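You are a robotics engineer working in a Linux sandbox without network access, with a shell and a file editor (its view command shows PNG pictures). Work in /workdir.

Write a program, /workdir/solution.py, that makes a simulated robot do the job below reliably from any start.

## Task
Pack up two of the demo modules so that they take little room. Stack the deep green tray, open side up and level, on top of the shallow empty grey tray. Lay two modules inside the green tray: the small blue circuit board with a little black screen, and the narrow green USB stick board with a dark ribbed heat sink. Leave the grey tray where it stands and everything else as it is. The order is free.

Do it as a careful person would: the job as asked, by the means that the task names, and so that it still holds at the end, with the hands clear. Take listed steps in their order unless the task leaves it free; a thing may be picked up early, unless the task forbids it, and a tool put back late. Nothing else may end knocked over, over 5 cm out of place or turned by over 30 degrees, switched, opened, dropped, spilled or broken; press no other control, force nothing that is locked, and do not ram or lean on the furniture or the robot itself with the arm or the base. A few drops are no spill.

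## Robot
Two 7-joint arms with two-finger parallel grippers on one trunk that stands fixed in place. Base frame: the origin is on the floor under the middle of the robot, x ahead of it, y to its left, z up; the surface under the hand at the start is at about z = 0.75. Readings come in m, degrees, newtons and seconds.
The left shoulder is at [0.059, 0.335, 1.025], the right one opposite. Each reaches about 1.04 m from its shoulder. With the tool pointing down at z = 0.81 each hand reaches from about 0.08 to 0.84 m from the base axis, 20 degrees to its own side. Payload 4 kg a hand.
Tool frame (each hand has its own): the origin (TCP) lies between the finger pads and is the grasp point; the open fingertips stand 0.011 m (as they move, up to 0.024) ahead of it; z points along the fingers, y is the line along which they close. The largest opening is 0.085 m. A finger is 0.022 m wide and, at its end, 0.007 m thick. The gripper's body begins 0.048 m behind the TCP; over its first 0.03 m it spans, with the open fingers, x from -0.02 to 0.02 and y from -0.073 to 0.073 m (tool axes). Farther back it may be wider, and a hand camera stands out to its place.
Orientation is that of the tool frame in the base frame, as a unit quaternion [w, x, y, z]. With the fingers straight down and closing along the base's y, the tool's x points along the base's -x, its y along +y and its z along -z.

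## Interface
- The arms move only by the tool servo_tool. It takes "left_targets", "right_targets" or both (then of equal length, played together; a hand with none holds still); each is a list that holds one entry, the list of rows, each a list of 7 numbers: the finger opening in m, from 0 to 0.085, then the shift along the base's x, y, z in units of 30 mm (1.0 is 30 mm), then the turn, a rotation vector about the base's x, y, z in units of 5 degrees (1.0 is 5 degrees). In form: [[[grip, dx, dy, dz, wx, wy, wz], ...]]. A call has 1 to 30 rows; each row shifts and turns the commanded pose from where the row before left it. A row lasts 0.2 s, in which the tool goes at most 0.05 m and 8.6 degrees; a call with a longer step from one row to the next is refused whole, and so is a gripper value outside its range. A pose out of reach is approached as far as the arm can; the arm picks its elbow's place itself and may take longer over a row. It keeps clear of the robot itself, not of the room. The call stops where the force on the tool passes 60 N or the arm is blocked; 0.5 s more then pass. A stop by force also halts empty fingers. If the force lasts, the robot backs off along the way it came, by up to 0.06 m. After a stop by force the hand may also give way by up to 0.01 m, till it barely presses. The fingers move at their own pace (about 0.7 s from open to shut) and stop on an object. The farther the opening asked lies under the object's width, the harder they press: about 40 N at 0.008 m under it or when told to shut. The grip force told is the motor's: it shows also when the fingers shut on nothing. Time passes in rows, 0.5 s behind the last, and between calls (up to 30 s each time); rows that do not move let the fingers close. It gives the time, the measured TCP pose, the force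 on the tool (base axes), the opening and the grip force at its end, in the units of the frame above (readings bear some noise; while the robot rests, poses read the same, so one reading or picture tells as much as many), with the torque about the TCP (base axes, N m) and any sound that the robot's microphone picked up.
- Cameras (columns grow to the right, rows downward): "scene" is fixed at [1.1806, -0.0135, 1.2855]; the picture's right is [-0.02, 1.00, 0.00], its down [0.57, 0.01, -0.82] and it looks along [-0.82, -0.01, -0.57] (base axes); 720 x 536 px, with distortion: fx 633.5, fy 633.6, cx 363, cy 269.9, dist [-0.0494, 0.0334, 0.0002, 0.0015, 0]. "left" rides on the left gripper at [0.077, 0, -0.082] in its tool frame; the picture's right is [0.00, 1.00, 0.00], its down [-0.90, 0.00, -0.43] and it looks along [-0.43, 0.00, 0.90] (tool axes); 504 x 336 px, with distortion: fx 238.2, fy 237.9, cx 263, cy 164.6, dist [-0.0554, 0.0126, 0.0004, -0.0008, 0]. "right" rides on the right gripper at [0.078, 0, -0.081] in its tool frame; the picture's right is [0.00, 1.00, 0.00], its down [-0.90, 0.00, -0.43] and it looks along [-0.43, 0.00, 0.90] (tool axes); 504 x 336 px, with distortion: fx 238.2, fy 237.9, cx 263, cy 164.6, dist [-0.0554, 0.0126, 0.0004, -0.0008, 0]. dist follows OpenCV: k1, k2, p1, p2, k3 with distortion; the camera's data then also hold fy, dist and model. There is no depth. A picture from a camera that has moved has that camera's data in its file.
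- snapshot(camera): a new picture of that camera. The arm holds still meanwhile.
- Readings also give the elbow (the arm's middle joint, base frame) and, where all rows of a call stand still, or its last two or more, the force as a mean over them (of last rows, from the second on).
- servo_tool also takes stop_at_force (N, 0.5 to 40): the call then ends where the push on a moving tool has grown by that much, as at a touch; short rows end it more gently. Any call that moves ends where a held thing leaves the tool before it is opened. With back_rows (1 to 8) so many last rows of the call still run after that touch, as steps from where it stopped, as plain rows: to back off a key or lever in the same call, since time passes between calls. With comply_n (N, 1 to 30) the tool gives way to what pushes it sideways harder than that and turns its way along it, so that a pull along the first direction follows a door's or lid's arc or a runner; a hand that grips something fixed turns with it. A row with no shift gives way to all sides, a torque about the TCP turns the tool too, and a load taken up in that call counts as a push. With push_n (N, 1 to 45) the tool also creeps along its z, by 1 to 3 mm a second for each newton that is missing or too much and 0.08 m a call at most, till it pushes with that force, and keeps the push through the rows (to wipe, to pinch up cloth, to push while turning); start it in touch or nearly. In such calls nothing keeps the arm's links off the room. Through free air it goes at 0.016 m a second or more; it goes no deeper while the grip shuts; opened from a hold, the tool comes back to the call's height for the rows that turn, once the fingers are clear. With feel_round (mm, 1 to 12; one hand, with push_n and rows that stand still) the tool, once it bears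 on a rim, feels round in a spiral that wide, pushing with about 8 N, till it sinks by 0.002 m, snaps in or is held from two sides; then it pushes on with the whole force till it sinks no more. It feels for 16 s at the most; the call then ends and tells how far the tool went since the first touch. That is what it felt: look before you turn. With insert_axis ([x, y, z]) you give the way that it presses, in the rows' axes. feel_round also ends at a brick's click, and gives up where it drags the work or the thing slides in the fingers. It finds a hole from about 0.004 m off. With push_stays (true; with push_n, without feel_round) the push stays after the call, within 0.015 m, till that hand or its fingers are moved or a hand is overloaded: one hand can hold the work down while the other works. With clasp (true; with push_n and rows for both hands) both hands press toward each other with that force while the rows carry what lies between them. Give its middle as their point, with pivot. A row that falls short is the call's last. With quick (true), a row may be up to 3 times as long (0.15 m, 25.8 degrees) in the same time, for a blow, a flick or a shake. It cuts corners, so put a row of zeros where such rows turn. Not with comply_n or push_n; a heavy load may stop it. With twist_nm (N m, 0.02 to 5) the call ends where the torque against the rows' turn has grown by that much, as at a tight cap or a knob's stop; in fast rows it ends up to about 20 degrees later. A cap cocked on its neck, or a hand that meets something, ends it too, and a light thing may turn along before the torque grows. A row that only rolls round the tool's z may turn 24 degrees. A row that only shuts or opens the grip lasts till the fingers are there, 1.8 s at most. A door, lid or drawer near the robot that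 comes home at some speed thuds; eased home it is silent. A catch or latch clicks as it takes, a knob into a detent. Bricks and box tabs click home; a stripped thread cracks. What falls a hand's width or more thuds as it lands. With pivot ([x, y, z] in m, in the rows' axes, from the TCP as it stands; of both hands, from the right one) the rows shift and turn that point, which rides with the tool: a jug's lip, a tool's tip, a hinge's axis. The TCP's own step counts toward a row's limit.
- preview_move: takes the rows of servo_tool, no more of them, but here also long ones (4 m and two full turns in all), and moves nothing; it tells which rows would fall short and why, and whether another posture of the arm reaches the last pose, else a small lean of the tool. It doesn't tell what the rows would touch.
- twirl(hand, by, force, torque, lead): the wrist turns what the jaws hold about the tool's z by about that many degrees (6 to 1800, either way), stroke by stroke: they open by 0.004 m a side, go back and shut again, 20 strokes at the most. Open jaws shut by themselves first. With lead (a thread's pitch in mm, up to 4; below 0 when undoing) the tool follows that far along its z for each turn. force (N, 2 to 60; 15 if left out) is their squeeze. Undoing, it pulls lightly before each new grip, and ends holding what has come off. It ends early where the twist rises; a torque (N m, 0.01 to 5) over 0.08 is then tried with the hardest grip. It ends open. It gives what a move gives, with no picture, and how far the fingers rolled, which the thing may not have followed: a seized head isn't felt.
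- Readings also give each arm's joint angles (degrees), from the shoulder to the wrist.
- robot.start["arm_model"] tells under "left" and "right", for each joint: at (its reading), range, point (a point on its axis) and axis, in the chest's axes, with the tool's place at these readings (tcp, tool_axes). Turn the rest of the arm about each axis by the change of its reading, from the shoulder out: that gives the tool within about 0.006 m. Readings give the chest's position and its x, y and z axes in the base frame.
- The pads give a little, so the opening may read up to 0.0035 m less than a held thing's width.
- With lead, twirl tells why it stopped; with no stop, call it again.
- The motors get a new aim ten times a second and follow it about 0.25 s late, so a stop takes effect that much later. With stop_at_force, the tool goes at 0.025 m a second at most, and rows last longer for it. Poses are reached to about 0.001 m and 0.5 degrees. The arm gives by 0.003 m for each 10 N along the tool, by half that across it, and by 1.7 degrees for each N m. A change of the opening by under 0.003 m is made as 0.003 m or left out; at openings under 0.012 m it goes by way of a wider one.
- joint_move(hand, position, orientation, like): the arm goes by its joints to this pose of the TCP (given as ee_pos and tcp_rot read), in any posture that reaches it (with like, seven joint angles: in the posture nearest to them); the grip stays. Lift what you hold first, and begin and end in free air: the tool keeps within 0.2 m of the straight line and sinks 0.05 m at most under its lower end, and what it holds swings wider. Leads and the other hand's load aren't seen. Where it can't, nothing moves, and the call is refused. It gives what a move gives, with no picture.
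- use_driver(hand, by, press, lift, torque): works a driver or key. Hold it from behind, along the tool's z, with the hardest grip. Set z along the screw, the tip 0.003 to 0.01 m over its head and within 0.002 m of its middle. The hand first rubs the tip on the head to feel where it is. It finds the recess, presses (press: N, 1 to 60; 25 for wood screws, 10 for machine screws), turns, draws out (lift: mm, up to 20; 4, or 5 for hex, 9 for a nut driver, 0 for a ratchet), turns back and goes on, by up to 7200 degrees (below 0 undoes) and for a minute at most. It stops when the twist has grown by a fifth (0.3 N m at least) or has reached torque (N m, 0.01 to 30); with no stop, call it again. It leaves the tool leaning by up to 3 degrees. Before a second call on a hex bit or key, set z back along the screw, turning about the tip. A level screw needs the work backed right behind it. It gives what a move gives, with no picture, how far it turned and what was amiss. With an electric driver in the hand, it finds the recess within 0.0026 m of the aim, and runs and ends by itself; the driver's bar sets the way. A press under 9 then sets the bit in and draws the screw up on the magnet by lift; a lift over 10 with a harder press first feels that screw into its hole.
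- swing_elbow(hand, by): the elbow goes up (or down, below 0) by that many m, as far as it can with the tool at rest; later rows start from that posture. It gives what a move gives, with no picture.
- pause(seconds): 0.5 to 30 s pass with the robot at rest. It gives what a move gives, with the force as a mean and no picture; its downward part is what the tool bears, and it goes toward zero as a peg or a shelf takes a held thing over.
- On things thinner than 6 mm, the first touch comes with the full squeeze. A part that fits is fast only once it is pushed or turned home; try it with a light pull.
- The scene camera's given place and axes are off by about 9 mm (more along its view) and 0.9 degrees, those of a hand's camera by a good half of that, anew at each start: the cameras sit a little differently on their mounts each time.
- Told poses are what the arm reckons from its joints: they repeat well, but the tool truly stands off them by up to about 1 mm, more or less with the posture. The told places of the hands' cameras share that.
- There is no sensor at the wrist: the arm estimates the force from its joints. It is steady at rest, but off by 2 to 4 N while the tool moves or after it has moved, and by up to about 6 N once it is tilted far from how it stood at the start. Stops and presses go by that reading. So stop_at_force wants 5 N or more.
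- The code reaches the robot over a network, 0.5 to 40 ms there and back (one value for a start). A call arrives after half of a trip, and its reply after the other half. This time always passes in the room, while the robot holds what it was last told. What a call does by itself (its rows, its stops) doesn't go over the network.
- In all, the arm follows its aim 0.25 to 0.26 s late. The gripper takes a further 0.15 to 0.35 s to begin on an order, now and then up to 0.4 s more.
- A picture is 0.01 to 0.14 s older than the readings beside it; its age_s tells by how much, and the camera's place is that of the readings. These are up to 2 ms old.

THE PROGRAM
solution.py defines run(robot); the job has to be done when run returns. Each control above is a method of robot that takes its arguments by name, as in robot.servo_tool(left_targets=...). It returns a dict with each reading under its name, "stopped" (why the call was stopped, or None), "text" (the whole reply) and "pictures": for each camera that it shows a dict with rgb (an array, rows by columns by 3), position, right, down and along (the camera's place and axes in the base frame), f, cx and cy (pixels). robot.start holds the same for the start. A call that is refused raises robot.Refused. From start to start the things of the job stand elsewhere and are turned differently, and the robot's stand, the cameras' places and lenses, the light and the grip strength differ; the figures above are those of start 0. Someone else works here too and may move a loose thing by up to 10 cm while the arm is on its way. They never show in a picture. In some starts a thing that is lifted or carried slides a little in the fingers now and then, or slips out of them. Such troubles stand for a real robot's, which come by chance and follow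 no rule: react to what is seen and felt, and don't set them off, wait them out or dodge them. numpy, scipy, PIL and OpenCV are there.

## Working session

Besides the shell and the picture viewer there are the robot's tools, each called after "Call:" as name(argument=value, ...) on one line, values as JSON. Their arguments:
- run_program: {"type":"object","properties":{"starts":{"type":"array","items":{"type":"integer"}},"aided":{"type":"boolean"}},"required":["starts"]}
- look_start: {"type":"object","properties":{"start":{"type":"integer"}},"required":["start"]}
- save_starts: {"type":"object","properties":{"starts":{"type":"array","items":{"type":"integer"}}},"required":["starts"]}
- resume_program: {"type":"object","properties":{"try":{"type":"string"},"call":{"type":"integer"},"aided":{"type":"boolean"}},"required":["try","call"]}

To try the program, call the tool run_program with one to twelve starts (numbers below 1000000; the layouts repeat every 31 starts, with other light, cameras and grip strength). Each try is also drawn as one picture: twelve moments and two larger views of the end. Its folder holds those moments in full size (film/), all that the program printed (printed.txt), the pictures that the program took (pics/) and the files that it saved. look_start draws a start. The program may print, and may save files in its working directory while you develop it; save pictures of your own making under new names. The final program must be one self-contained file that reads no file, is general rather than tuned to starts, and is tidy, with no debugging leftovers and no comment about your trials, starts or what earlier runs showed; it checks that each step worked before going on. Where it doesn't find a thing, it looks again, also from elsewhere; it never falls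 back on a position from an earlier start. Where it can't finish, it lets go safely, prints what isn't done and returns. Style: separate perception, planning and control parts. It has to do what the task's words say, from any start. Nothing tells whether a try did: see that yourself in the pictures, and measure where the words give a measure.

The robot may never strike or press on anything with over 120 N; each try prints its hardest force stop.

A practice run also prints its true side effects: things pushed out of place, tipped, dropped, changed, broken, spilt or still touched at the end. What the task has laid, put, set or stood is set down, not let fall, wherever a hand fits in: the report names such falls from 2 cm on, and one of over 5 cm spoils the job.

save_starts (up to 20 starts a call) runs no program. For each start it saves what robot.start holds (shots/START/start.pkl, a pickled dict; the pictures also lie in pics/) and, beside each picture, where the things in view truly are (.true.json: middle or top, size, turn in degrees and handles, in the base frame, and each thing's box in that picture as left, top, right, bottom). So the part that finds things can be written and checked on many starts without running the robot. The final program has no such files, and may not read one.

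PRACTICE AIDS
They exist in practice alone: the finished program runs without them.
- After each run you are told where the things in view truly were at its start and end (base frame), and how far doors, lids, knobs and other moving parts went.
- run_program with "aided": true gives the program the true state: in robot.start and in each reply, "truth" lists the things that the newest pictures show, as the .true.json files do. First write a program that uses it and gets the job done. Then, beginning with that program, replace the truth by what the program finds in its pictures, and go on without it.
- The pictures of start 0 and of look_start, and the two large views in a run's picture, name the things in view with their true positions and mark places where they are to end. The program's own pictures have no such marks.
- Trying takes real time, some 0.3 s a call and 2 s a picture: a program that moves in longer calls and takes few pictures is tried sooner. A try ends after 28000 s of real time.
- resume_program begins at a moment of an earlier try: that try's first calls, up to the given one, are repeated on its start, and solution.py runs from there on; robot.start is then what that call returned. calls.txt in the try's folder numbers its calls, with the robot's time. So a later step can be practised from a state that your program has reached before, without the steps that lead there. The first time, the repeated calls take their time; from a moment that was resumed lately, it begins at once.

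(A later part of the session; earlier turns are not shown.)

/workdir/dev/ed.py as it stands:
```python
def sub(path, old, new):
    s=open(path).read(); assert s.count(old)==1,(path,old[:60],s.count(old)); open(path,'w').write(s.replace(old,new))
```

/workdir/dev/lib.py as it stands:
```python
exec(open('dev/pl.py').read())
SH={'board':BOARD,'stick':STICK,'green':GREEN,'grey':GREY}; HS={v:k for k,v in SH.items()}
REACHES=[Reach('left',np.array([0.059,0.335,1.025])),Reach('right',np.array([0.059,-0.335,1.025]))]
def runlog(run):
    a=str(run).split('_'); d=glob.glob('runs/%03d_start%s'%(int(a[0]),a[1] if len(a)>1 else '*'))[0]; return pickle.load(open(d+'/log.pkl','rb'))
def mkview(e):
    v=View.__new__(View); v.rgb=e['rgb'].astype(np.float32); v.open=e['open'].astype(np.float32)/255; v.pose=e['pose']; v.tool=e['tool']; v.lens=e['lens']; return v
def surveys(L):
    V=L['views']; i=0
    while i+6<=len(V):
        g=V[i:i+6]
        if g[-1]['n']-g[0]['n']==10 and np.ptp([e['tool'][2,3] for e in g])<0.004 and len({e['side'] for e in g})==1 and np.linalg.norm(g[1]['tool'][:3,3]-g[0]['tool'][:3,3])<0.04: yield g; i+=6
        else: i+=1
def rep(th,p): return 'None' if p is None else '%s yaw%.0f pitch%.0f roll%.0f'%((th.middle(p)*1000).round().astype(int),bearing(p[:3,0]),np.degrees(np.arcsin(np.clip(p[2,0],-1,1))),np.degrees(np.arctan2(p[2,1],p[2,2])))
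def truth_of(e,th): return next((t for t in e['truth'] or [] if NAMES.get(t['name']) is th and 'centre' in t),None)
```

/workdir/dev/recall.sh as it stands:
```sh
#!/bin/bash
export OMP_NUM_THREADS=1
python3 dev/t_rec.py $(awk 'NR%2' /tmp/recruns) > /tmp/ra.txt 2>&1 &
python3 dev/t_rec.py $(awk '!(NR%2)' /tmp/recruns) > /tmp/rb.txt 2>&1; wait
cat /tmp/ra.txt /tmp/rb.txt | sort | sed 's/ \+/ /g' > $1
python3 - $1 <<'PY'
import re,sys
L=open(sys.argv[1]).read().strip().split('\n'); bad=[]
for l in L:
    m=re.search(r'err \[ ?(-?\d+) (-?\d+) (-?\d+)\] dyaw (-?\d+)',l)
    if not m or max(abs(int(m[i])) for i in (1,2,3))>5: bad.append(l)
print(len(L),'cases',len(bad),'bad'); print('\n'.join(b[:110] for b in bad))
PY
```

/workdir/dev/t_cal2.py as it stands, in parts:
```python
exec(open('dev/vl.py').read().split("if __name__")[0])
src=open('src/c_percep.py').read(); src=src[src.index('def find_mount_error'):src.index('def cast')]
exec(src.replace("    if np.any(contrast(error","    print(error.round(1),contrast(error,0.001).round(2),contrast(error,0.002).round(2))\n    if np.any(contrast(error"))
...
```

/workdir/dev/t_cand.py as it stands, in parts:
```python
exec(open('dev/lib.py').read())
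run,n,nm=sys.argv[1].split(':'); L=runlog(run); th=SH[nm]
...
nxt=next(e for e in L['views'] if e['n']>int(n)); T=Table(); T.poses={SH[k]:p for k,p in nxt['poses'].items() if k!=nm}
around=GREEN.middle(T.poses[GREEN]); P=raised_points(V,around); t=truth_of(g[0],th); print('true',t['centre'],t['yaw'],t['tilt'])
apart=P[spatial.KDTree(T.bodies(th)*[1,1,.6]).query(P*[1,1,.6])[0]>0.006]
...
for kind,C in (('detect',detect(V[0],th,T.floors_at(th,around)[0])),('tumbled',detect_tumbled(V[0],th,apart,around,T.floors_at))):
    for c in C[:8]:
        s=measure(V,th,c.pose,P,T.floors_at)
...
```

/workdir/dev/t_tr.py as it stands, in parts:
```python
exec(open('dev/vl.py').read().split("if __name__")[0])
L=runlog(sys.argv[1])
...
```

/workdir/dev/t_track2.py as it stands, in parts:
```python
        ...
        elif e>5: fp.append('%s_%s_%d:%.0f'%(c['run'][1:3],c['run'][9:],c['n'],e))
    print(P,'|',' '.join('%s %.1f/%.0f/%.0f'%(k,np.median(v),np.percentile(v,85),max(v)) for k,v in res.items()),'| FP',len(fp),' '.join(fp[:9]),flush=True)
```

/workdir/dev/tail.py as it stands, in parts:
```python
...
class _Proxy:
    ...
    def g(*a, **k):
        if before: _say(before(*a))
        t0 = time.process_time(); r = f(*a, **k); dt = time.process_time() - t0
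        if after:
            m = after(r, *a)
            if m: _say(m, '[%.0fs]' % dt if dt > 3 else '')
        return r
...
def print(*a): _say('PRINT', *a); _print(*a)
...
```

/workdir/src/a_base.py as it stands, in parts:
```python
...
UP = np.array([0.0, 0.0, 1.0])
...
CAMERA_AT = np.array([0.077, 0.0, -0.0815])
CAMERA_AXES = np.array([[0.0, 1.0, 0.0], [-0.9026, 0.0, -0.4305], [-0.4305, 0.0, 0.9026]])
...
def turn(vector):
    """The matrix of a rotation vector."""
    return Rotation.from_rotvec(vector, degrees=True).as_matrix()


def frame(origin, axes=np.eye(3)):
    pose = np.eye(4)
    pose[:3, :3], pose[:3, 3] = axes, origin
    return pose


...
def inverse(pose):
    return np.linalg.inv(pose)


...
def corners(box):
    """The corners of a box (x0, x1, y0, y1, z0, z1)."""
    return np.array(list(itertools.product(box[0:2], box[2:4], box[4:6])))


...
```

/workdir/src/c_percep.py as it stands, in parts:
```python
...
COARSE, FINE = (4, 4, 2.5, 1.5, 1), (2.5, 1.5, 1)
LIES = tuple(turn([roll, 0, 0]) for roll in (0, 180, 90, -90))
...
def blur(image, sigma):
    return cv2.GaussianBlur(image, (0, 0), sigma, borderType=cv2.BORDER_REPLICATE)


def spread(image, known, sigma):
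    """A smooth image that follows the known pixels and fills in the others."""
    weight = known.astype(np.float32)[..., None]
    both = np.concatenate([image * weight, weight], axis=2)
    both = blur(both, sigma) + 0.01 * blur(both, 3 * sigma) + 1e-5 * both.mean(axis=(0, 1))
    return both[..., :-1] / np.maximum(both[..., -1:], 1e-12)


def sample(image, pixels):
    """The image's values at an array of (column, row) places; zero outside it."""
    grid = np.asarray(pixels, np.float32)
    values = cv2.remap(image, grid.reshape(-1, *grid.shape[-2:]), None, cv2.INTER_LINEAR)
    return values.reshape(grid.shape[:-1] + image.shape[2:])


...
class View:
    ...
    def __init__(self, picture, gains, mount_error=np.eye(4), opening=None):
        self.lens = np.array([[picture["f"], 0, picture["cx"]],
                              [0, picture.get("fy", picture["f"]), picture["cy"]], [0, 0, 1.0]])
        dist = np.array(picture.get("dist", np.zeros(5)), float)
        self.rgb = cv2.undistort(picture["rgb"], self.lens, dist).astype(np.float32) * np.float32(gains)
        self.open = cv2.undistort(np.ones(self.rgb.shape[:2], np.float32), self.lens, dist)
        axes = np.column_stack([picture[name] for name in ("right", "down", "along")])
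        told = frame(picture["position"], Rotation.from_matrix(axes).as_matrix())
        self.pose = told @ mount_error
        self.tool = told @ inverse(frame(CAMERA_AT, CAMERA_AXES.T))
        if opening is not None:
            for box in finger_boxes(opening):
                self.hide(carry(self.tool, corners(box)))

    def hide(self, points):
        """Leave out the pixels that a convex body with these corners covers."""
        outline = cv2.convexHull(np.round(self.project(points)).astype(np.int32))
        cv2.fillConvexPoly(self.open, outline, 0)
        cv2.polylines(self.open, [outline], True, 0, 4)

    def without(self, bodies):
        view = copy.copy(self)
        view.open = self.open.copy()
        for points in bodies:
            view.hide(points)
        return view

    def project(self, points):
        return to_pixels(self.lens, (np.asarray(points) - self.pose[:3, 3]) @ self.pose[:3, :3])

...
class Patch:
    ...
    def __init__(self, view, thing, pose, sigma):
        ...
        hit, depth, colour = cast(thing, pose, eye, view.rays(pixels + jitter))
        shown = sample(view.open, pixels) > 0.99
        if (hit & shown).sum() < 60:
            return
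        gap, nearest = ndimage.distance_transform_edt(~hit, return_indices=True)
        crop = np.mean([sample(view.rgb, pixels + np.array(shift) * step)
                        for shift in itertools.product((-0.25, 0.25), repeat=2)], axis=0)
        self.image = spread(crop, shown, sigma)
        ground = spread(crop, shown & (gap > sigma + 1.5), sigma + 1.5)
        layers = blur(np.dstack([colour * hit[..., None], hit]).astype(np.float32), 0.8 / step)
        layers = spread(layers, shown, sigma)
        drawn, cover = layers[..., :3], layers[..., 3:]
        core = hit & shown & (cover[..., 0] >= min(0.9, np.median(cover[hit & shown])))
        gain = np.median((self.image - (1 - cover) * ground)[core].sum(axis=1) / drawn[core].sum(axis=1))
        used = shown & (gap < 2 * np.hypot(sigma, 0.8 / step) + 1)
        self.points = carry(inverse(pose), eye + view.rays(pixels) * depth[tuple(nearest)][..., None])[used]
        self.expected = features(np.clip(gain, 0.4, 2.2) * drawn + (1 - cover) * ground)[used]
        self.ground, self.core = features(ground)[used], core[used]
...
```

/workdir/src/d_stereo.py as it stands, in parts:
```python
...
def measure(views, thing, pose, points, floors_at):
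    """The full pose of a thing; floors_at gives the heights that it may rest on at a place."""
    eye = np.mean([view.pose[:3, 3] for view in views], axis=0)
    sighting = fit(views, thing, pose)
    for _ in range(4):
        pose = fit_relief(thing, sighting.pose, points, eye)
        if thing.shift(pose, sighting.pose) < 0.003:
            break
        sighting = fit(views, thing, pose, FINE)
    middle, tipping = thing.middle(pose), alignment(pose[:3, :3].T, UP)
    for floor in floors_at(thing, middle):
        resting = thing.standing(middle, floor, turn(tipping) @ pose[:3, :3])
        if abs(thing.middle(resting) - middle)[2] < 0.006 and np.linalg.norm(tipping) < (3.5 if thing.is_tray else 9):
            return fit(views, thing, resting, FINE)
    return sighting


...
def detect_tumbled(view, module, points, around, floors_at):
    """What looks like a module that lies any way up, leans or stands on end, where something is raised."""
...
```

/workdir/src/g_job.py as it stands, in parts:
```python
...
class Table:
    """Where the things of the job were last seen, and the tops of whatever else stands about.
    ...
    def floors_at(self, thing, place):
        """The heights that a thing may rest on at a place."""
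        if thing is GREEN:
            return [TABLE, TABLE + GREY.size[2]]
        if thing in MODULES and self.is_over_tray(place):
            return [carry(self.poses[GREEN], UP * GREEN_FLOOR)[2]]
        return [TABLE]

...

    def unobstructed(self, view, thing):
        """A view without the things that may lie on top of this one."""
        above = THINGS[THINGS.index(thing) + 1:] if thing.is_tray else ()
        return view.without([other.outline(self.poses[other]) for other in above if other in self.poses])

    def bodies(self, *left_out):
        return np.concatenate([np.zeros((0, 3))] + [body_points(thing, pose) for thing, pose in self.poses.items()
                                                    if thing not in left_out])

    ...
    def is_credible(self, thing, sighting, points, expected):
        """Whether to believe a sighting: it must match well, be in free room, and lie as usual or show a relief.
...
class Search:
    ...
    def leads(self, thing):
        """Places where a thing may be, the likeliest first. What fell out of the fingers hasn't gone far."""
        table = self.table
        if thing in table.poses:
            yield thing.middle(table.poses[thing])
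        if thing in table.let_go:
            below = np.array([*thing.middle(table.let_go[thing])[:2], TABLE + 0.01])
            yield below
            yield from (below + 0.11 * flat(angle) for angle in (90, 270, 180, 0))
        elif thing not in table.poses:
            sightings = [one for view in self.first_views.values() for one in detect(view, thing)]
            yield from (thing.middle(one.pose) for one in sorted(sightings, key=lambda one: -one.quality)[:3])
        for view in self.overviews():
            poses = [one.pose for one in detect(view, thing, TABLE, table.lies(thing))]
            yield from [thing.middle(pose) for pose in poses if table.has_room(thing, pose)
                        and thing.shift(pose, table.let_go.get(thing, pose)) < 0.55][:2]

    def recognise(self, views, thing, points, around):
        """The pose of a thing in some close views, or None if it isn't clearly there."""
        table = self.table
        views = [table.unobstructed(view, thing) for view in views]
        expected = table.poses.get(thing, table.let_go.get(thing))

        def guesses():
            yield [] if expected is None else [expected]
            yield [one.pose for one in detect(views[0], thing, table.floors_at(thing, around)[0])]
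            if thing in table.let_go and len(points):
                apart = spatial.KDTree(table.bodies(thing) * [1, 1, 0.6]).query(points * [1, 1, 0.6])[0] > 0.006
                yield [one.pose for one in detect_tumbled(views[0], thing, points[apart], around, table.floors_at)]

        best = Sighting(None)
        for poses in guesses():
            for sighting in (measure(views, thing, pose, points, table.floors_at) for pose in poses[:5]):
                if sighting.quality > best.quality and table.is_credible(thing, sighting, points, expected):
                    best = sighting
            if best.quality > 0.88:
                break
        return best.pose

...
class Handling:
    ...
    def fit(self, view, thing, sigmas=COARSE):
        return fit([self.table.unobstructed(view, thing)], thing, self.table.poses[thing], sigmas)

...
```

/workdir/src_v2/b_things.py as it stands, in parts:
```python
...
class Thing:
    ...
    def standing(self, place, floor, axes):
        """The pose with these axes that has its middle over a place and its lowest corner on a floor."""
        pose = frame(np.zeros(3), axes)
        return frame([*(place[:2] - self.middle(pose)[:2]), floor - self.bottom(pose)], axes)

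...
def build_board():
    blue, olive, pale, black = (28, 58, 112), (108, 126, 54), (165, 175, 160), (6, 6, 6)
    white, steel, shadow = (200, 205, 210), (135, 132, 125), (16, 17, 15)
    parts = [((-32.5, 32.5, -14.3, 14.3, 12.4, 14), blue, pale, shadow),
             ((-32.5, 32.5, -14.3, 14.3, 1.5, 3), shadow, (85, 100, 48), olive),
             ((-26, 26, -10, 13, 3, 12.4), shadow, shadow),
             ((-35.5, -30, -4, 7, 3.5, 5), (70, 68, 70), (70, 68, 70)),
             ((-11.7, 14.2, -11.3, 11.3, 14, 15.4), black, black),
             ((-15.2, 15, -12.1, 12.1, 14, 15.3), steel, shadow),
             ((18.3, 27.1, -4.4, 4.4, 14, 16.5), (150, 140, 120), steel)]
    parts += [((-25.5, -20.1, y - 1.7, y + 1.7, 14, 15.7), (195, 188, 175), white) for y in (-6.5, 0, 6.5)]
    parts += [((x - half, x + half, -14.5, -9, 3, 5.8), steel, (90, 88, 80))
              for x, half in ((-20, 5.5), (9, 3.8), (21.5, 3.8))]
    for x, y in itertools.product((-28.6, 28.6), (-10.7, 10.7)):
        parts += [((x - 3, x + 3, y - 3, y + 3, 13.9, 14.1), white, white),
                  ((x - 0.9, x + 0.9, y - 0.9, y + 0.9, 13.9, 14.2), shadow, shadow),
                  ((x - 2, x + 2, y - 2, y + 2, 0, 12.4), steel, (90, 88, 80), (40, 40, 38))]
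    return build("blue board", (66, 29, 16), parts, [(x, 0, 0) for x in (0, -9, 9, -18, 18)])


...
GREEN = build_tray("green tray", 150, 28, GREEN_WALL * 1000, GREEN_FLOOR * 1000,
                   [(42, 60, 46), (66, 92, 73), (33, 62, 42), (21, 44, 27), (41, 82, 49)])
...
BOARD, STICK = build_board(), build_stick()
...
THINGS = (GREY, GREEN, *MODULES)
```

```bash
cd /workdir && python3 - <<'EOF'
exec(open('dev/ed.py').read())
sub('src/c_percep.py','''        self.tool = told @ inverse(frame(CAMERA_AT, CAMERA_AXES.T))
''','''        self.tool = told @ inverse(frame(CAMERA_AT, CAMERA_AXES.T))
        self.backdrop = None
''')
sub('src/c_percep.py','''    def hide(self, points):
        """Leave out the pixels that a convex body with these corners covers."""
        outline = cv2.convexHull(np.round(self.project(points)).astype(np.int32))
        cv2.fillConvexPoly(self.open, outline, 0)
        cv2.polylines(self.open, [outline], True, 0, 4)
''','''    def silhouette(self, points):
        """The outline in the picture of a convex body with these corners."""
        return cv2.convexHull(np.round(self.project(points)).astype(np.int32))

    def hide(self, points):
        cv2.fillConvexPoly(self.open, self.silhouette(points), 0)
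        cv2.polylines(self.open, [self.silhouette(points)], True, 0, 4)
''')
sub('src/c_percep.py','''    def project(self, points):''','''    def against(self, body):
        """This view with a body marked that makes a background of its own."""
        view = copy.copy(self)
        view.backdrop = cv2.fillConvexPoly(np.zeros_like(self.open), self.silhouette(body), 1)
        return view

    def project(self, points):''')
sub('src/c_percep.py','''        self.backdrop = None
''','''        self.backdrop = np.zeros_like(self.open)
''')
sub('src/c_percep.py','''        ground = spread(crop, shown & (gap > sigma + 1.5), sigma + 1.5)
''','''        backdrop = blur(sample(view.backdrop, pixels), np.hypot(sigma, 0.8 / step))
        ground = sum(zone[..., None] * spread(crop, shown & (gap > sigma + 1.5) & (zone > 0.8), sigma + 1.5)
                     for zone in (backdrop, 1 - backdrop) if zone.max() > 0.01)
''')
sub('src/g_job.py','''    def unobstructed(self, view, thing):
        """A view without the things that may lie on top of this one."""
        above = THINGS[THINGS.index(thing) + 1:] if thing.is_tray else ()
        return view.without([other.outline(self.poses[other]) for other in above if other in self.poses])
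''','''    def prepared(self, view, thing):
        """A view for finding a tray, without what may lie on it, or a module, with the green tray as a backdrop."""
        if not thing.is_tray:
            return view.against(GREEN.outline(self.poses[GREEN]))
        above = THINGS[THINGS.index(thing) + 1:]
        return view.without([other.outline(self.poses[other]) for other in above if other in self.poses])

    def apart(self, points, thing):
        """The raised points that don't belong to another thing of the job."""
        scale = np.array([1, 1, 0.6])
        return points[spatial.KDTree(self.bodies(thing) * scale).query(points * scale)[0] > 0.006]
''')
s=open('src/g_job.py').read().replace('.unobstructed(','.prepared('); open('src/g_job.py','w').write(s)
sub('src/g_job.py','''        expected = table.poses.get(thing, table.let_go.get(thing))
''','''        expected, own = table.poses.get(thing, table.let_go.get(thing)), table.apart(points, thing)
''')
sub('src/g_job.py','''            if thing in table.let_go and len(points):
                apart = spatial.KDTree(table.bodies(thing) * [1, 1, 0.6]).query(points * [1, 1, 0.6])[0] > 0.006
                yield [one.pose for one in detect_tumbled(views[0], thing, points[apart], around, table.floors_at)]
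''','''            if thing in table.let_go:
                yield [one.pose for one in detect_tumbled(views[0], thing, own, around, table.floors_at)]
''')
sub('src/g_job.py','table.is_credible(thing, sighting, points, expected)','table.is_credible(thing, sighting, own, expected)')
for f in ('dev/lib.py','dev/vl.py'):
    sub(f,"v.lens=e['lens']; return v","v.lens=e['lens']; v.backdrop=np.zeros_like(v.open); return v")
sub('dev/t_cand.py',"around=GREEN","V=[T.prepared(v,th) for v in V]; around=GREEN")
EOF
sed -i 's/unobstructed/prepared/' dev/t_*.py; python3 dev/t_cand.py 23_4:110:board; dev/recall.sh /tmp/rec1.txt
```

```text
true [0.635, 0.033, 0.766] -66.0 97
lumps [(array([633.,  31., 782.]), 112, 1)]
tumbled q0.62 -> e0.68 a0.74 [633  31 766] yaw-67 pitch-0 roll90 pts 288 268 True
tumbled q0.61 -> e0.70 a0.66 [633  31 766] yaw113 pitch0 roll-90 pts 290 268 True
tumbled q0.54 -> e0.61 a0.52 [634  32 767] yaw-67 pitch-1 roll-82 pts 288 268 True
tumbled q0.46 -> e-0.53 a0.49 [637  12 747] yaw41 pitch-77 roll20 pts 70 70 True
tumbled q0.28 -> e0.13 a0.40 [624  53 766] yaw113 pitch-0 roll-90 pts 271 197 True
tumbled q0.27 -> e0.08 a0.47 [630  29 775] yaw113 pitch1 roll173 pts 297 268 True
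tumbled q0.26 -> e0.45 a0.47 [635  32 767] yaw113 pitch1 roll82 pts 288 268 True
tumbled q0.25 -> e0.05 a0.47 [630  28 775] yaw-68 pitch-1 roll-173 pts 301 268 True
67 cases 14 bad
16_16 381 board T 90 | None 6s
17_2 196 stick T 179 | None 10s
17_2 340 stick T 179 | None 10s
17_2 422 stick T 179 | None 10s
17_2 504 stick T 179 | None 10s
23_1 316 board T 62 | None 1s
23_1 514 stick T 99 | None 1s
23_4 320 board T 97 | None 11s
23_4 320 stick T 179 | None 10s
23_4 628 stick T 179 | None 10s
23_4 662 board T 176 | None 8s
23_4 662 stick T 179 | None 8s
23_5 153 board T 176 | None 3s
23_5 242 board T 90 | None 2s
```

```bash
cd /workdir && sed -i 's/for c in C\[:8\]/for c in C[:5]/' dev/t_cand.py; for c in 17_2:196:stick 23_4:320:stick 23_4:320:board 23_4:628:stick 16_16:381:board; do echo $c; python3 dev/t_cand.py $c; done; grep -E "^(316|514) " runs/023_start1/log.txt | cut -c1-120;  grep -E "^(153|242) " runs/023_start5/log.txt | cut -c1-120
```

```text
17_2:196:stick
true [0.589, -0.017, 0.795] -8.0 179
lumps [(array([590., -19., 798.]), 171, -7), (array([ 612., -284.,  763.]), 160, 2)]
detect q0.46 -> e-0.69 a0.55 [498 -47 774] yaw-69 pitch1 roll-0 pts 51 0 False
tumbled q0.82 -> e0.01 a0.38 [590 -23 794] yaw88 pitch54 roll-8 pts 134 110 True
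tumbled q0.50 -> e0.38 a0.60 [593 -32 780] yaw-83 pitch-24 roll-164 pts 160 102 True
tumbled q0.48 -> e-0.01 a0.31 [588 -25 785] yaw77 pitch38 roll178 pts 198 111 False
tumbled q0.19 -> e0.25 a0.15 [ 624 -321  766] yaw-97 pitch23 roll-23 pts 46 46 True
tumbled q0.18 -> e0.14 a0.14 [ 604 -280  753] yaw151 pitch6 roll90 pts 91 91 True
23_4:320:stick
true [0.602, 0.041, 0.795] 33.0 179
lumps [(array([494.,  32., 766.]), 79, 28), (array([793., 121., 758.]), 91, 1), (array([786., 173., 757.]), 141, 0)]
tumbled q0.43 -> e-1.89 a0.17 [517  33 783] yaw-66 pitch32 roll-98 pts 66 0 True
tumbled q0.39 -> e-0.35 a0.57 [503  26 769] yaw-73 pitch15 roll87 pts 128 21 False
tumbled q0.36 -> e-1.41 a0.18 [491  44 751] yaw-71 pitch-7 roll-67 pts 21 21 True
tumbled q0.35 -> e-3.16 a0.18 [795 213 750] yaw86 pitch3 roll-2 pts 37 37 True
tumbled q0.34 -> e-0.07 a-0.01 [818 143 786] yaw-5 pitch51 roll-8 pts 25 25 True
23_4:320:board
true [0.635, 0.039, 0.766] -75.0 97
lumps [(array([494.,  32., 766.]), 79, 28), (array([793., 121., 758.]), 91, 1), (array([786., 173., 757.]), 141, 0)]
tumbled q0.20 -> e-0.47 a0.08 [825 149 734] yaw-81 pitch1 roll144 pts 0 0 True
tumbled q0.20 -> e-0.48 a0.08 [825 149 734] yaw-81 pitch1 roll144 pts 0 0 True
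tumbled q0.19 -> e0.27 a0.13 [805 137 753] yaw89 pitch1 roll-141 pts 77 77 True
tumbled q0.19 -> e0.25 a0.08 [807 136 753] yaw90 pitch1 roll-149 pts 73 73 True
tumbled q0.18 -> e0.25 a0.09 [807 136 753] yaw90 pitch1 roll-149 pts 73 73 True
23_4:628:stick
true [0.728, -0.209, 0.807] -22.0 179
lumps [(array([ 828., -199.,  761.]), 125, -1), (array([ 859., -283.,  757.]), -177, -1), (array([ 860., -399.,  757.]), -177, 0), (array([ 836., -439.,  757.]), 176, 0)]
tumbled q0.45 -> e0.57 a0.37 [ 814 -168  749] yaw-81 pitch8 roll-95 pts 143 143 True
tumbled q0.35 -> e-3.13 a-0.04 [ 832 -265  759] yaw-39 pitch-0 roll-10 pts 90 90 True
tumbled q0.34 -> e0.15 a0.27 [ 834 -231  764] yaw145 pitch31 roll56 pts 108 102 True
tumbled q0.34 -> e-0.19 a0.23 [ 844 -268  744] yaw-22 pitch7 roll-89 pts 76 76 True
tumbled q0.29 -> e0.28 a0.52 [ 799 -223  772] yaw101 pitch19 roll82 pts 55 0 True
16_16:381:board
true [0.661, -0.316, 0.779] 167.0 90
lumps [(array([ 657., -317.,  791.]), 166, 1), (array([ 632., -348.,  785.]), 180, -4), (array([ 773., -196.,  761.]), 94, 1)]
tumbled q0.87 -> e0.84 a0.88 [ 660 -316  779] yaw167 pitch-0 roll-90 pts 305 305 True
tumbled q0.87 -> e0.84 a0.88 [ 660 -316  779] yaw167 pitch-0 roll-90 pts 305 305 True
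tumbled q0.79 -> e0.75 a0.80 [ 660 -316  779] yaw-13 pitch0 roll90 pts 304 304 True
tumbled q0.79 -> e0.74 a0.80 [ 660 -316  779] yaw-13 pitch0 roll90 pts 304 304 True
tumbled q0.68 -> e0.84 a0.88 [ 660 -316  779] yaw167 pitch-0 roll-90 pts 305 305 True
316 506.3    slide board 0 (657 -7 776) y146 l15 E(1 -2 1)-1 T16
316 506.3    fit has_support_moved green q0.87 s0.73 d0 (644 -28 764) y56 l0 E(2 -1 -0)1 T0
316 506.3    fit has_support_moved green q0.86 s0.73 d2 (645 -27 764) y56 l0 E(3 -0 -0)1 T0
514 748.1    slide stick 0 (600 27 792) y46 l4 E(1 -0 -0)2 T95
514 748.1    fit has_support_moved green q0.90 s0.50 d0 (610 -5 764) y61 l0 E(0 -3 0)1 T0
514 748.1    fit has_support_moved green q0.95 s0.49 d4 (608 -4 764) y61 l0 E(-2 -2 0)1 T0
153 229.8    slide board 0 (568 16 780) y-116 l129 E(1 -1 -3)-3 T129
153 229.8    fit has_support_moved green q0.96 s0.61 d0 (570 24 764) y81 l0 E(2 1 0)-1 T0
153 229.8    fit has_support_moved green q0.96 s0.62 d2 (570 22 764) y82 l0 E(2 -1 0)-0 T0
242 391.3    slide board 0 (593 20 778) y-98 l25 E(1 0 3)1 T25
242 391.3    fit has_support_moved green q0.93 s0.21 d0 (570 24 764) y82 l0 E(2 1 0)-0 T0
```

```bash
cd /workdir && python3 - <<'EOF'
exec(open('dev/ed.py').read())
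sub('src/d_stereo.py','''    sighting = fit(views, thing, pose)
    for _ in range(4):''','''    first = sighting = fit(views, thing, pose)
    for _ in range(4):''')
sub('src/d_stereo.py','''    middle, tipping = thing.middle(pose), alignment''','''    if sighting.quality < first.quality - 0.1:
        sighting, pose = first, first.pose
    middle, tipping = thing.middle(pose), alignment''')
sub('dev/lib.py',"and len({e['side'] for e in g})==1","and len({e['side'] for e in g})==1 and g[0]['opening']>0.08")
EOF
dev/recall.sh /tmp/rec2.txt; grep -o "q0.[0-9]*" /tmp/rec2.txt | sort | head -8 | tr '\n' ' '; grep -E "board" /tmp/rec2.txt | awk '{print $1,$2,$5,$10,$11,$12,$(NF-1)}' | tr '\n' ';'
```

```text
63 cases 6 bad
16_16 381 board T 90 | None 6s
23_4 320 board T 97 | None 11s
23_4 320 stick T 179 | None 10s
23_4 628 stick T 179 | None 11s
23_4 662 board T 176 | None 9s
23_4 662 stick T 179 | None 8s
q0.68 q0.69 q0.70 q0.80 q0.81 q0.81 q0.82 q0.82 16_16 381 90    None;16_16 62 90 yaw126 pitch0 roll-90 q0.82;17_1 104 176 yaw55 pitch-0 roll-180 q0.92;17_1 149 97 yaw-125 pitch-0 roll-90 q0.68;17_1 329 5 770] yaw66 pitch0 q0.94;17_1 358 6 769] yaw67 pitch0 q0.94;17_1 59 176 yaw55 pitch-0 roll180 q0.93;17_2 106 90 yaw-59 pitch-0 roll-90 q0.81;17_2 75 176 yaw-58 pitch-0 roll-180 q0.90;17_4 336 5 769] yaw141 pitch0 q0.95;17_4 367 5 767] yaw140 pitch-0 q0.95;17_4 59 26 yaw-175 pitch-26 roll1 q0.93;17_4 71 25 yaw-175 pitch-25 roll2 q0.93;17_5 102 29 yaw177 pitch30 roll0 q0.91;17_5 160 176 758] yaw-8 pitch0 q0.84;17_5 193 176 yaw169 pitch-0 roll-180 q0.93;17_5 239 90 yaw169 pitch0 roll-90 q0.82;17_5 412 7 773] yaw-153 pitch-0 q0.94;17_5 59 28 yaw175 pitch28 roll-3 q0.92;17_6 238 6 768] yaw143 pitch0 q0.96;17_7 103 28 yaw-173 pitch28 roll0 q0.93;17_7 302 5 yaw-180 pitch0 roll-0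 q0.95;17_7 60 28 yaw-170 pitch27 roll-1 q0.93;22_24 70 25 yaw-95 pitch-25 roll0 q0.92;23_1 166 90 yaw51 pitch0 roll-90 q0.80;23_1 210 90 yaw56 pitch0 roll-90 q0.82;23_1 594 9 772] yaw169 pitch0 q0.88;23_1 65 90 yaw50 pitch0 roll-90 q0.81;23_4 110 97 yaw-67 pitch0 roll90 q0.70;23_4 241 97 yaw-66 pitch-0 roll90 q0.69;23_4 320 97    None;23_4 628 176 772] yaw-130 pitch0 q0.92;23_4 65 28 yaw-146 pitch20 roll-16 q0.91;23_4 662 176    None;23_5 118 176 yaw-143 pitch-0 roll180 q0.94;23_5 174 90 yaw-97 pitch0 roll-90 q0.82;23_5 69 176 yaw-150 pitch-0 roll-180 q0.93;
```

```bash
cd /workdir && cat > dev/t_side2.py <<'EOF'
exec(open('dev/lib.py').read())
src=open('src/b_things.py').read()
cases=[]
for key in '16_16:62 17_1:149 17_2:106 17_5:239 23_1:166 23_1:65 23_4:110 23_5:174 17_1:104 17_5:160 23_4:28 22_18:28 19_9:28 20_20:28'.split():
    run,n=key.split(':'); L=runlog(run); g=min(surveys(L),key=lambda g:abs(g[-1]['n']-int(n))); t=truth_of(g[0],BOARD)
    T=Table(); T.poses={SH[k]:p for k,p in g[-1]['poses'].items()}; V=[T.prepared(mkview(e),BOARD) for e in g]
    cases.append((key,V,t,T))
variants={'base':[],
 'inner':[("((-26, 26, -10, 13, 3, 12.4), shadow, shadow)","((-26, 26, -10, 13, 3, 12.4), shadow, (42, 40, 40))")],
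 'screen':[("14, 15.3), steel, shadow)","14, 15.3), steel, steel)")],
 'posts':[("0, 12.4), steel, (90, 88, 80), (40","0, 12.4), steel, steel, (40")]}
variants['all']=sum(variants.values(),[])
for name,subs in variants.items():
    s=src
    for a,b in subs: assert a in s; s=s.replace(a,b)
    ns=dict(globals()); exec(s,ns); B=ns['BOARD']; out=[]
    for key,V,t,T in cases:
        c=np.array(t['centre']); fl=T.floors_at(BOARD,c)[0]
        lies=LIES[2:] if 60<t['tilt']<120 else LIES[:1] if t['tilt']<60 else LIES[1:2]
        q=sorted((fit(V,B,B.standing(c,fl,turn(UP*(t['yaw']+f))@lie),FINE).quality for lie in lies for f in (0,180)),reverse=True)
        out.append('%.0f/%.0f'%(100*q[0],100*q[1]))
    print('%-7s'%name,' '.join(out))
EOF
python3 dev/t_side2.py
```

```text
base    82/74 67/64 81/74 82/74 80/69 81/69 71/68 82/76 92/92 84/84 95/78 95/81 95/79 95/81
inner   69/66 80/74 67/66 63/60 67/63 70/64 75/67 64/61 92/92 84/84 95/78 95/81 95/79 95/81
screen  84/74 73/66 83/75 86/74 83/69 84/71 75/74 86/78 92/92 84/84 95/78 95/81 95/79 95/81
posts   79/70 61/53 80/74 79/69 78/66 80/67 68/66 82/75 92/92 85/84 95/78 95/81 95/79 95/81
all     74/70 83/80 72/70 69/64 74/68 76/69 83/80 73/69 92/92 85/84 95/78 95/81 95/79 95/81
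```

```bash
cd /workdir && python3 - <<'EOF'
exec(open('dev/ed.py').read())
sub('src/b_things.py',"""             ((-26, 26, -10, 13, 3, 12.4), shadow, shadow),
""","""             ((-26, 26, -10, 8, 3, 12.4), shadow, shadow),
             ((-26, 26, 8, 13, 3, 12.4), shadow, (42, 40, 40)),
""")
sub('src/b_things.py',"14, 15.3), steel, shadow)","14, 15.3), steel, steel)")
s=open('dev/t_side2.py').read(); a=s.index("variants={"); b=s.index("for name,subs")
open('dev/t_side2.py','w').write(s[:a]+"variants={'base':[]}\n"+s[b:])
EOF
python3 dev/t_side2.py; for s in 1 5 7; do echo "== $s"; grep -E "grip |PRINT|lowered|DRAG|slide \w+ [1-9]" runs/023_start$s/log.txt | cut -c1-110 | sed 's/ \+/ /g; s/ F\[.*//' | tr '\n' ';'; echo; done
```

```text
base    84/69 87/73 83/68 86/64 83/67 84/68 83/75 86/66 92/92 84/84 95/78 95/81 95/79 95/81
== 1
 28 45.2 grip right (859 -66 779) h16 t30 w29 o47 sq0 gap19 ; 35 54.1 lowered -0.4; 53 71.4 PRINT Setback: STAGED drop of board.;145 206.8 grip None [6s];145 206.8 DRAG right (706 -30 806) h45 t5 -> (676 -30 806) h45 t5 ;151 234.6 lowered 10.5;178 263.9 grip right (677 -33 783) h51 t5 w16 o34 sq0 gap7 [18s];185 296.7 lowered -0.2;194 304.2 lowered 4.3;222 334.4 grip left (636 -27 779) h321 t50 w66 o85 sq3 gap7 [47s];230 378.2 lowered -1.2;255 404.6 lowered 6.5;259 415.9 lowered 3.6;263 420.4 PRINT Setback: stopped in row 2 (left hand): the held thing left the tool; the commanded pose is now;287 446.0 grip left (639 -26 779) h326 t50 w66 o85 sq3 gap7 [47s];294 483.3 lowered -0.0;317 508.2 lowered 5.7;345 535.2 grip left (672 139 777) h270 t0 w26 o44 sq0 gap20 ;352 546.0 lowered -0.0;368 562.6 PRINT Setback: STAGED drop of stick.;392 582.5 grip None [9s];392 582.5 DRAG left (647 34 812) h330 t0 -> (618 41 812) h330 t0 ;397 600.0 lowered 11.1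;424 625.1 grip None [8s];424 625.1 DRAG left (634 41 811) h330 t0 -> (605 49 811) h330 t0 ;429 641.5 lowered 12.4;456 669.0 grip None [8s];456 669.0 DRAG left (621 49 812) h330 t0 -> (592 56 812) h330 t0 ;461 685.3 lowered 11.2;490 709.0 grip right (605 55 803) h108 t20 w27 o54 sq31 gap2 [11s];498 735.4 lowered -1.2;525 760.6 lowered 4.1;553 787.2 grip right (672 -41 781) h60 t0 w3 o25 sq0 gap8 ;560 799.2 lowered -0.0;582 819.7 PRINT Setback: STAGED drop of green.;594 829.1 grip right (574 -364 806) h338 t0 w3 o25 sq27 gap10 ;601 839.8 lowered 0.1;612 849.2 lowered 5.9;629 866.8 PRINT Done: both modules lie in the green tray, which stands on the grey tray.;
== 5
 28 45.5 grip left (850 211 779) h345 t20 w29 o47 sq0 gap20 ; 35 54.2 lowered -0.2; 57 74.8 PRINT Setback: STAGED drop of board.; 81 100.6 grip right (590 50 780) h30 t10 w29 o47 sq0 gap6 [20s]; 91 146.3 lowered 1.8;102 156.3 lowered 3.8;130 178.7 grip right (571 19 780) h-53 t-25 w66 o85 sq0 gap13 [45s];137 217.6 lowered 3.0;158 235.4 lowered 2.6;186 265.5 grip right (568 27 779) h-7 t-20 w66 o85 sq0 gap11 [49s];193 303.2 lowered 3.5;193 303.2 PRINT Setback: the hand touched something on its way to the blue board.;218 330.8 grip left (574 27 779) h-7 t-15 w66 o85 sq0 gap12 [51s];226 374.4 lowered 0.0;243 393.1 lowered 5.0;271 420.4 grip left (670 242 777) h270 t0 w26 o44 sq0 gap20 ;278 430.7 lowered -0.5;298 451.1 PRINT Setback: STAGED drop of stick.;322 471.1 grip left (573 65 791) h268 t-25 w26 o44 sq0 gap8 [7s];329 487.7 lowered -1.9;340 498.1 lowered 4.4;369 530.2 grip right (557 -48 781) h352 t0 w3 o25 sq0 gap15 ;376 540.5 lowered 2.7;392 554.5 PRINT Setback: STAGED drop of green.;442 605.7 grip right (554 7 781) h11 t0 w3 o25 sq0 gap7 ;449 616.3 lowered 3.2;449 616.3 PRINT Setback: the hand touched something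 on its way to the green tray.;474 636.6 grip left (554 7 781) h11 t0 w3 o25 sq0 gap7 ;482 651.4 lowered -1.2;497 664.2 lowered 1.5;515 689.1 PRINT Done: both modules lie in the green tray, which stands on the grey tray.;
== 7
 31 51.4 grip left (779 120 778) h357 t10 w29 o47 sq0 gap20 ; 38 59.9 lowered -0.5; 56 75.1 PRINT Setback: STAGED drop of board.; 80 95.9 grip left (622 193 777) h270 t0 w26 o44 sq0 gap20 ; 87 106.2 lowered -0.5; 95 113.7 slide stick 4 (609 158 794) y92 l2 E(0 -1 1)1 T89;105 125.0 PRINT Setback: STAGED drop of stick.;129 153.6 grip left (586 69 790) h296 t0 w19 o30 sq2 gap7 [8s];136 180.7 lowered -0.3;149 190.8 lowered 8.9;178 222.3 grip left (533 18 781) h276 t0 w3 o25 sq0 gap18 ;186 237.3 lowered -1.0;202 250.7 PRINT Setback: STAGED drop of green.;215 265.7 grip right (562 -88 793) h72 t0 w3 o25 sq0 gap15 ;222 286.6 lowered -0.5;231 294.1 lowered 1.9;248 312.6 PRINT Done: both modules lie in the green tray, which stands on the grey tray.;
```

```bash
cd /workdir && grep -E "^(137|193|376|449) " runs/023_start5/log.txt | grep -E "reply|lowered" | cut -c1-130; echo; awk '$1>=230 && $1<=263' runs/023_start1/log.txt | grep -v "has_support" | cut -c1-140; python3 dev/vl.py 23_5 3 1.0 137 192 376 448 447p 481
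```

```text
137 217.6   lowered 3.0 F[1.5, 1.4, 1.7] 
193 303.2   lowered 3.5 F[2.2, 0.6, 3.6] 
376 540.5   lowered 2.7 F[2.2, 0.0, 1.7] 
449 616.3   lowered 3.2 F[1.6, 1.3, 2.7] 

230 378.2   lowered -1.2 F[1.8, 1.3, 1.3] 
231 378.2    fit confirm board q0.82 s0.82 d0 (644 -30 766) y56 l90 E(3 0 -1)0 T90
233 384.5   fingers 56 -> 67.6 
234 384.5    fit close board q0.77 s0.74 d7 (646 -27 766) y58 l90 E(3 1 -1)1 T90
234 384.5  route 10 level 13 to (660 2 770) h55 t-25 
236 386.0    slide board 0 (644 -30 776) y51 l90 E(1 -2 -1)-7 T90
238 387.4    slide board 0 (644 -29 777) y53 l88 E(1 -2 -0)-7 T88
240 389.4    slide board 0 (646 -25 775) y65 l79 E(1 -3 -0)-6 T79
242 391.2    slide board 0 (647 -20 773) y76 l70 E(1 -3 -1)-6 T70
244 393.0    slide board 0 (647 -17 774) y88 l61 E(1 -3 -0)-6 T61
246 394.8    slide board 0 (649 -14 773) y99 l52 E(2 -3 -0)-5 T52
248 396.8    slide board 0 (650 -11 773) y111 l42 E(2 -3 -0)-4 T43
250 398.7    slide board 0 (653 -9 773) y122 l33 E(2 -2 0)-4 T34
252 400.6    slide board 0 (656 -9 773) y134 l24 E(3 -3 0)-3 T25
254 402.5    slide board 0 (660 -7 775) y145 l15 E(3 -3 1)-2 T16
255 404.6    reply stopped in row 4 (left hand): the force on the tool changed by as much as was asked; the commanded pose now lies on the r
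255 404.6   lowered 6.5 F[-0.2, -0.8, 0.4] 
256 405.4    reply stopped in row 2 (left hand): the held thing left the tool; the commanded pose is now the measured one ['stopped in row 2
259 415.9    reply stopped in row 4 (left hand): the force on the tool changed by as much as was asked; the commanded pose now lies on the r
259 415.9   lowered 3.6 F[-1.0, 1.1, 3.3] 
262 418.7   fingers 77 -> 77.1 
263 420.4 PRINT Setback: stopped in row 2 (left hand): the held thing left the tool; the commanded pose is now the measured one.
263 420.4  inspect green (641 -29 764)
```

View /workdir/dev/m1.png

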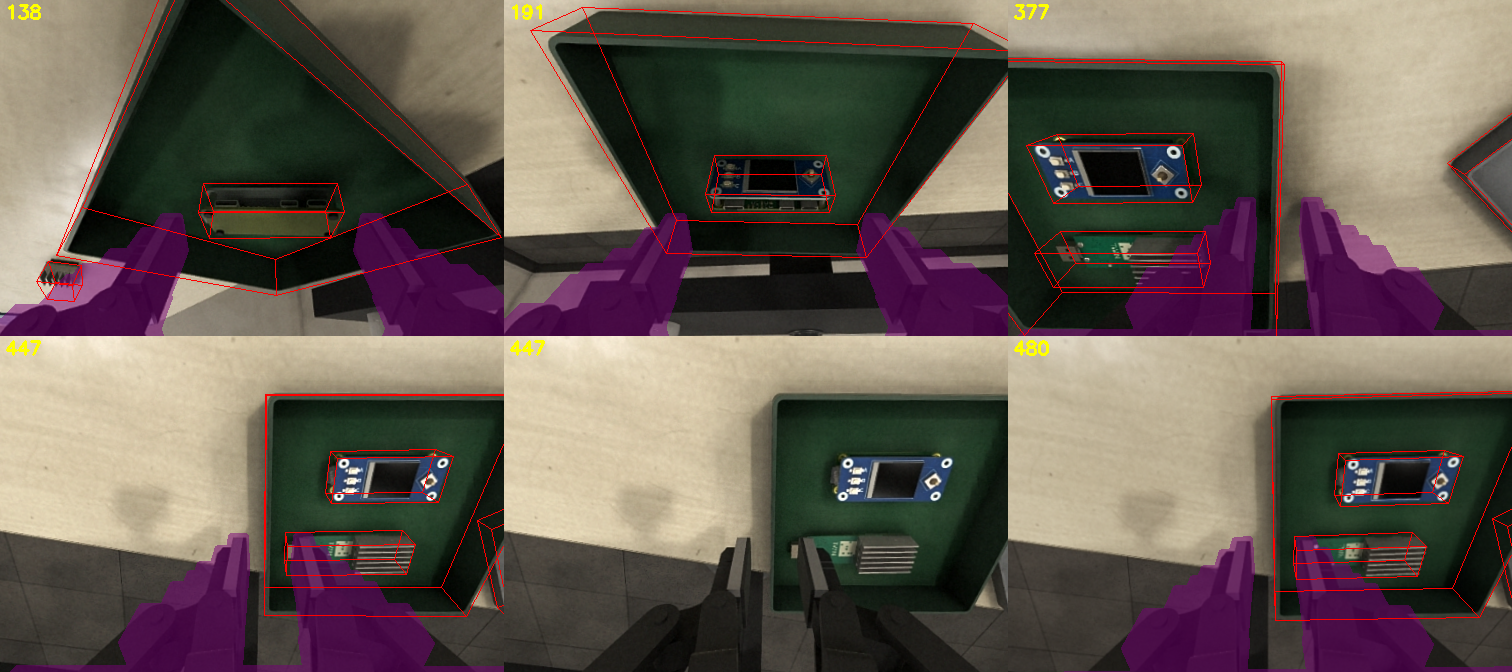

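```bash
cd /workdir; wc -l src/*.py; cat src/f_control.py
```

```text
  108 src/a_base.py
  105 src/b_things.py
  307 src/c_percep.py
  188 src/d_stereo.py
  360 src/e_plan.py
  135 src/f_control.py
  504 src/g_job.py
 1707 total


# ======================================================================================
# Control: moving one arm and its fingers
# ======================================================================================

FAST, CAREFUL, GENTLE = 0.035, 0.018, 0.004
TOUCH = 7.0
FELL_SHORT = "the arm fell short"


class Setback(Exception):
    """A step didn't work out; the job looks again and goes on from what it finds."""


class Arm:
    """One arm with its hand camera. It keeps track of the pose that it was last told to hold."""

    def __init__(self, robot, side):
        self.robot, self.side, self.reading = robot, side, robot.start
        model = robot.start["arm_model"][side]
        self.reach = Reach(side, np.add(model["point"][1], robot.start["chest position"]))
        self.roll_sense = np.sign(np.dot(model["axis"][6], UP))
        self.camera = Camera(robot.start["pictures"][side])
        self.aim, self.opening_asked, self.resting = self.measured(), WIDEST, False
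        self.easy_posture = None

    def measured(self):
        w, x, y, z = self.reading[f"{self.side}_tcp_rot"]
        return frame(self.reading[f"{self.side}_ee_pos"], Rotation.from_quat([x, y, z, w]).as_matrix())

    @property
    def stance(self):
        return stance_of(self.aim[:3, 3], self.aim[:3, :3])

    @property
    def opening(self):
        return self.reading[f"{self.side}_opening"]

    def play(self, poses, **guard):
        """Run through poses, one a row. Gives the reason if the arm stopped or fell short, else None."""
        self.resting = False
        for first in range(0, len(poses), 30):
            rows, before = [], self.aim
            for pose in poses[first:first + 30]:
                spin = Rotation.from_matrix(pose[:3, :3] @ before[:3, :3].T).as_rotvec(degrees=True)
                rows.append([self.opening_asked, *((pose - before)[:3, 3] / 0.03).tolist(), *(spin / 5).tolist()])
                before = pose
            self.reading = self.robot.servo_tool(**{f"{self.side}_targets": [rows]}, **guard)
            self.aim = before
            reason = self.reading["stopped"]
            if not reason and np.linalg.norm((self.measured() - self.aim)[:3, 3]) > 0.006:
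                reason = FELL_SHORT
            if reason:
                self.aim = self.measured()
                return reason
        return None

    def move(self, *stops, step=FAST):
        """Go through stances in free air."""
        path, start = [], self.stance
        roll = self.roll_sense * self.reading[f"{self.side}_joint angles"][6]
        swivel = roll + wrap(self.reach.swivel(start) - roll)
        for stop in stops:
            path += self.reach.between(start, stop, step, swivel)
            path.append(path[-1])
            start, swivel = stop, None
        reason = self.play([stance.pose for stance in path])
        if reason:
            raise Setback(reason)

    def lower(self, stance):
        """Go down to a stance, stopping at a touch. Gives how much too high the hand ended."""
        path = self.reach.between(self.stance, stance, GENTLE)
        self.play([one.pose for one in path], stop_at_force=TOUCH)
        return self.measured()[2, 3] - stance.position[2]

    def set_fingers(self, opening):
        self.opening_asked = float(opening)
        self.play([self.aim])
        self.play([self.aim])

    def rise(self):
        """Lift the hand straight up until it is clear of all that lies on the table."""
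        if self.aim[2, 3] < TABLE + 0.11:
            self.move(self.stance.at_height(TABLE + 0.11), step=CAREFUL)

    def travel(self, stance):
        """Go somewhere with an empty, wide open hand, crossing the table at the greater of the two heights."""
        self.rise()
        self.opening_asked = WIDEST
        low, high = sorted((self.stance, stance), key=lambda one: one.position[2])
        corner = [low.at_height(high.position[2])] if high.position[2] > low.position[2] + 0.06 else []
        try:
            self.move(*corner, stance)
        except Setback as setback:
            if str(setback) != FELL_SHORT or self.easy_posture is None:
                raise
            self.unwind()
            self.move(stance)
        if self.opening < WIDEST - 0.001:
            self.set_fingers(WIDEST)

    def drag(self, start, goal):
        """Bear lightly on a thing with the shut fingertips and draw it along."""
        self.travel(start.at_height(max(TABLE + 0.11, start.position[2] + 0.02)))
        self.set_fingers(0.0)
        self.move(start.moved(UP * 0.01), step=CAREFUL)
        if self.lower(start.moved(-UP * 0.012)) > 0.002:
            path = self.reach.between(self.stance, goal.at_height(self.aim[2, 3]), GENTLE)
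            self.play([stance.pose for stance in path], push_n=TOUCH)
            self.aim = self.measured()
        self.rise()
        self.aim = self.measured()

    def unwind(self):
        """Get out of a posture that has a joint at its end, by way of the resting place."""
        self.play([self.stance.moved(UP * 0.02 * count).pose for count in range(1, 5)])
        rest = self.reach.rest()
        x, y, z, w = Rotation.from_matrix(rest.axes).as_quat().tolist()
        try:
            self.reading = self.robot.joint_move(hand=self.side, position=rest.position.tolist(),
                                                 orientation=[w, x, y, z], like=self.easy_posture)
        except self.robot.Refused as refusal:
            raise Setback(str(refusal)) from refusal
        self.aim = self.measured()

    def rest(self):
        if not self.resting:
            self.travel(self.reach.rest())
            self.resting = True
            self.easy_posture = self.easy_posture or list(self.reading[f"{self.side}_joint angles"])

    def look(self):
        return self.camera.view(self.robot.snapshot(camera=self.side)["pictures"][self.side], self.opening)
```

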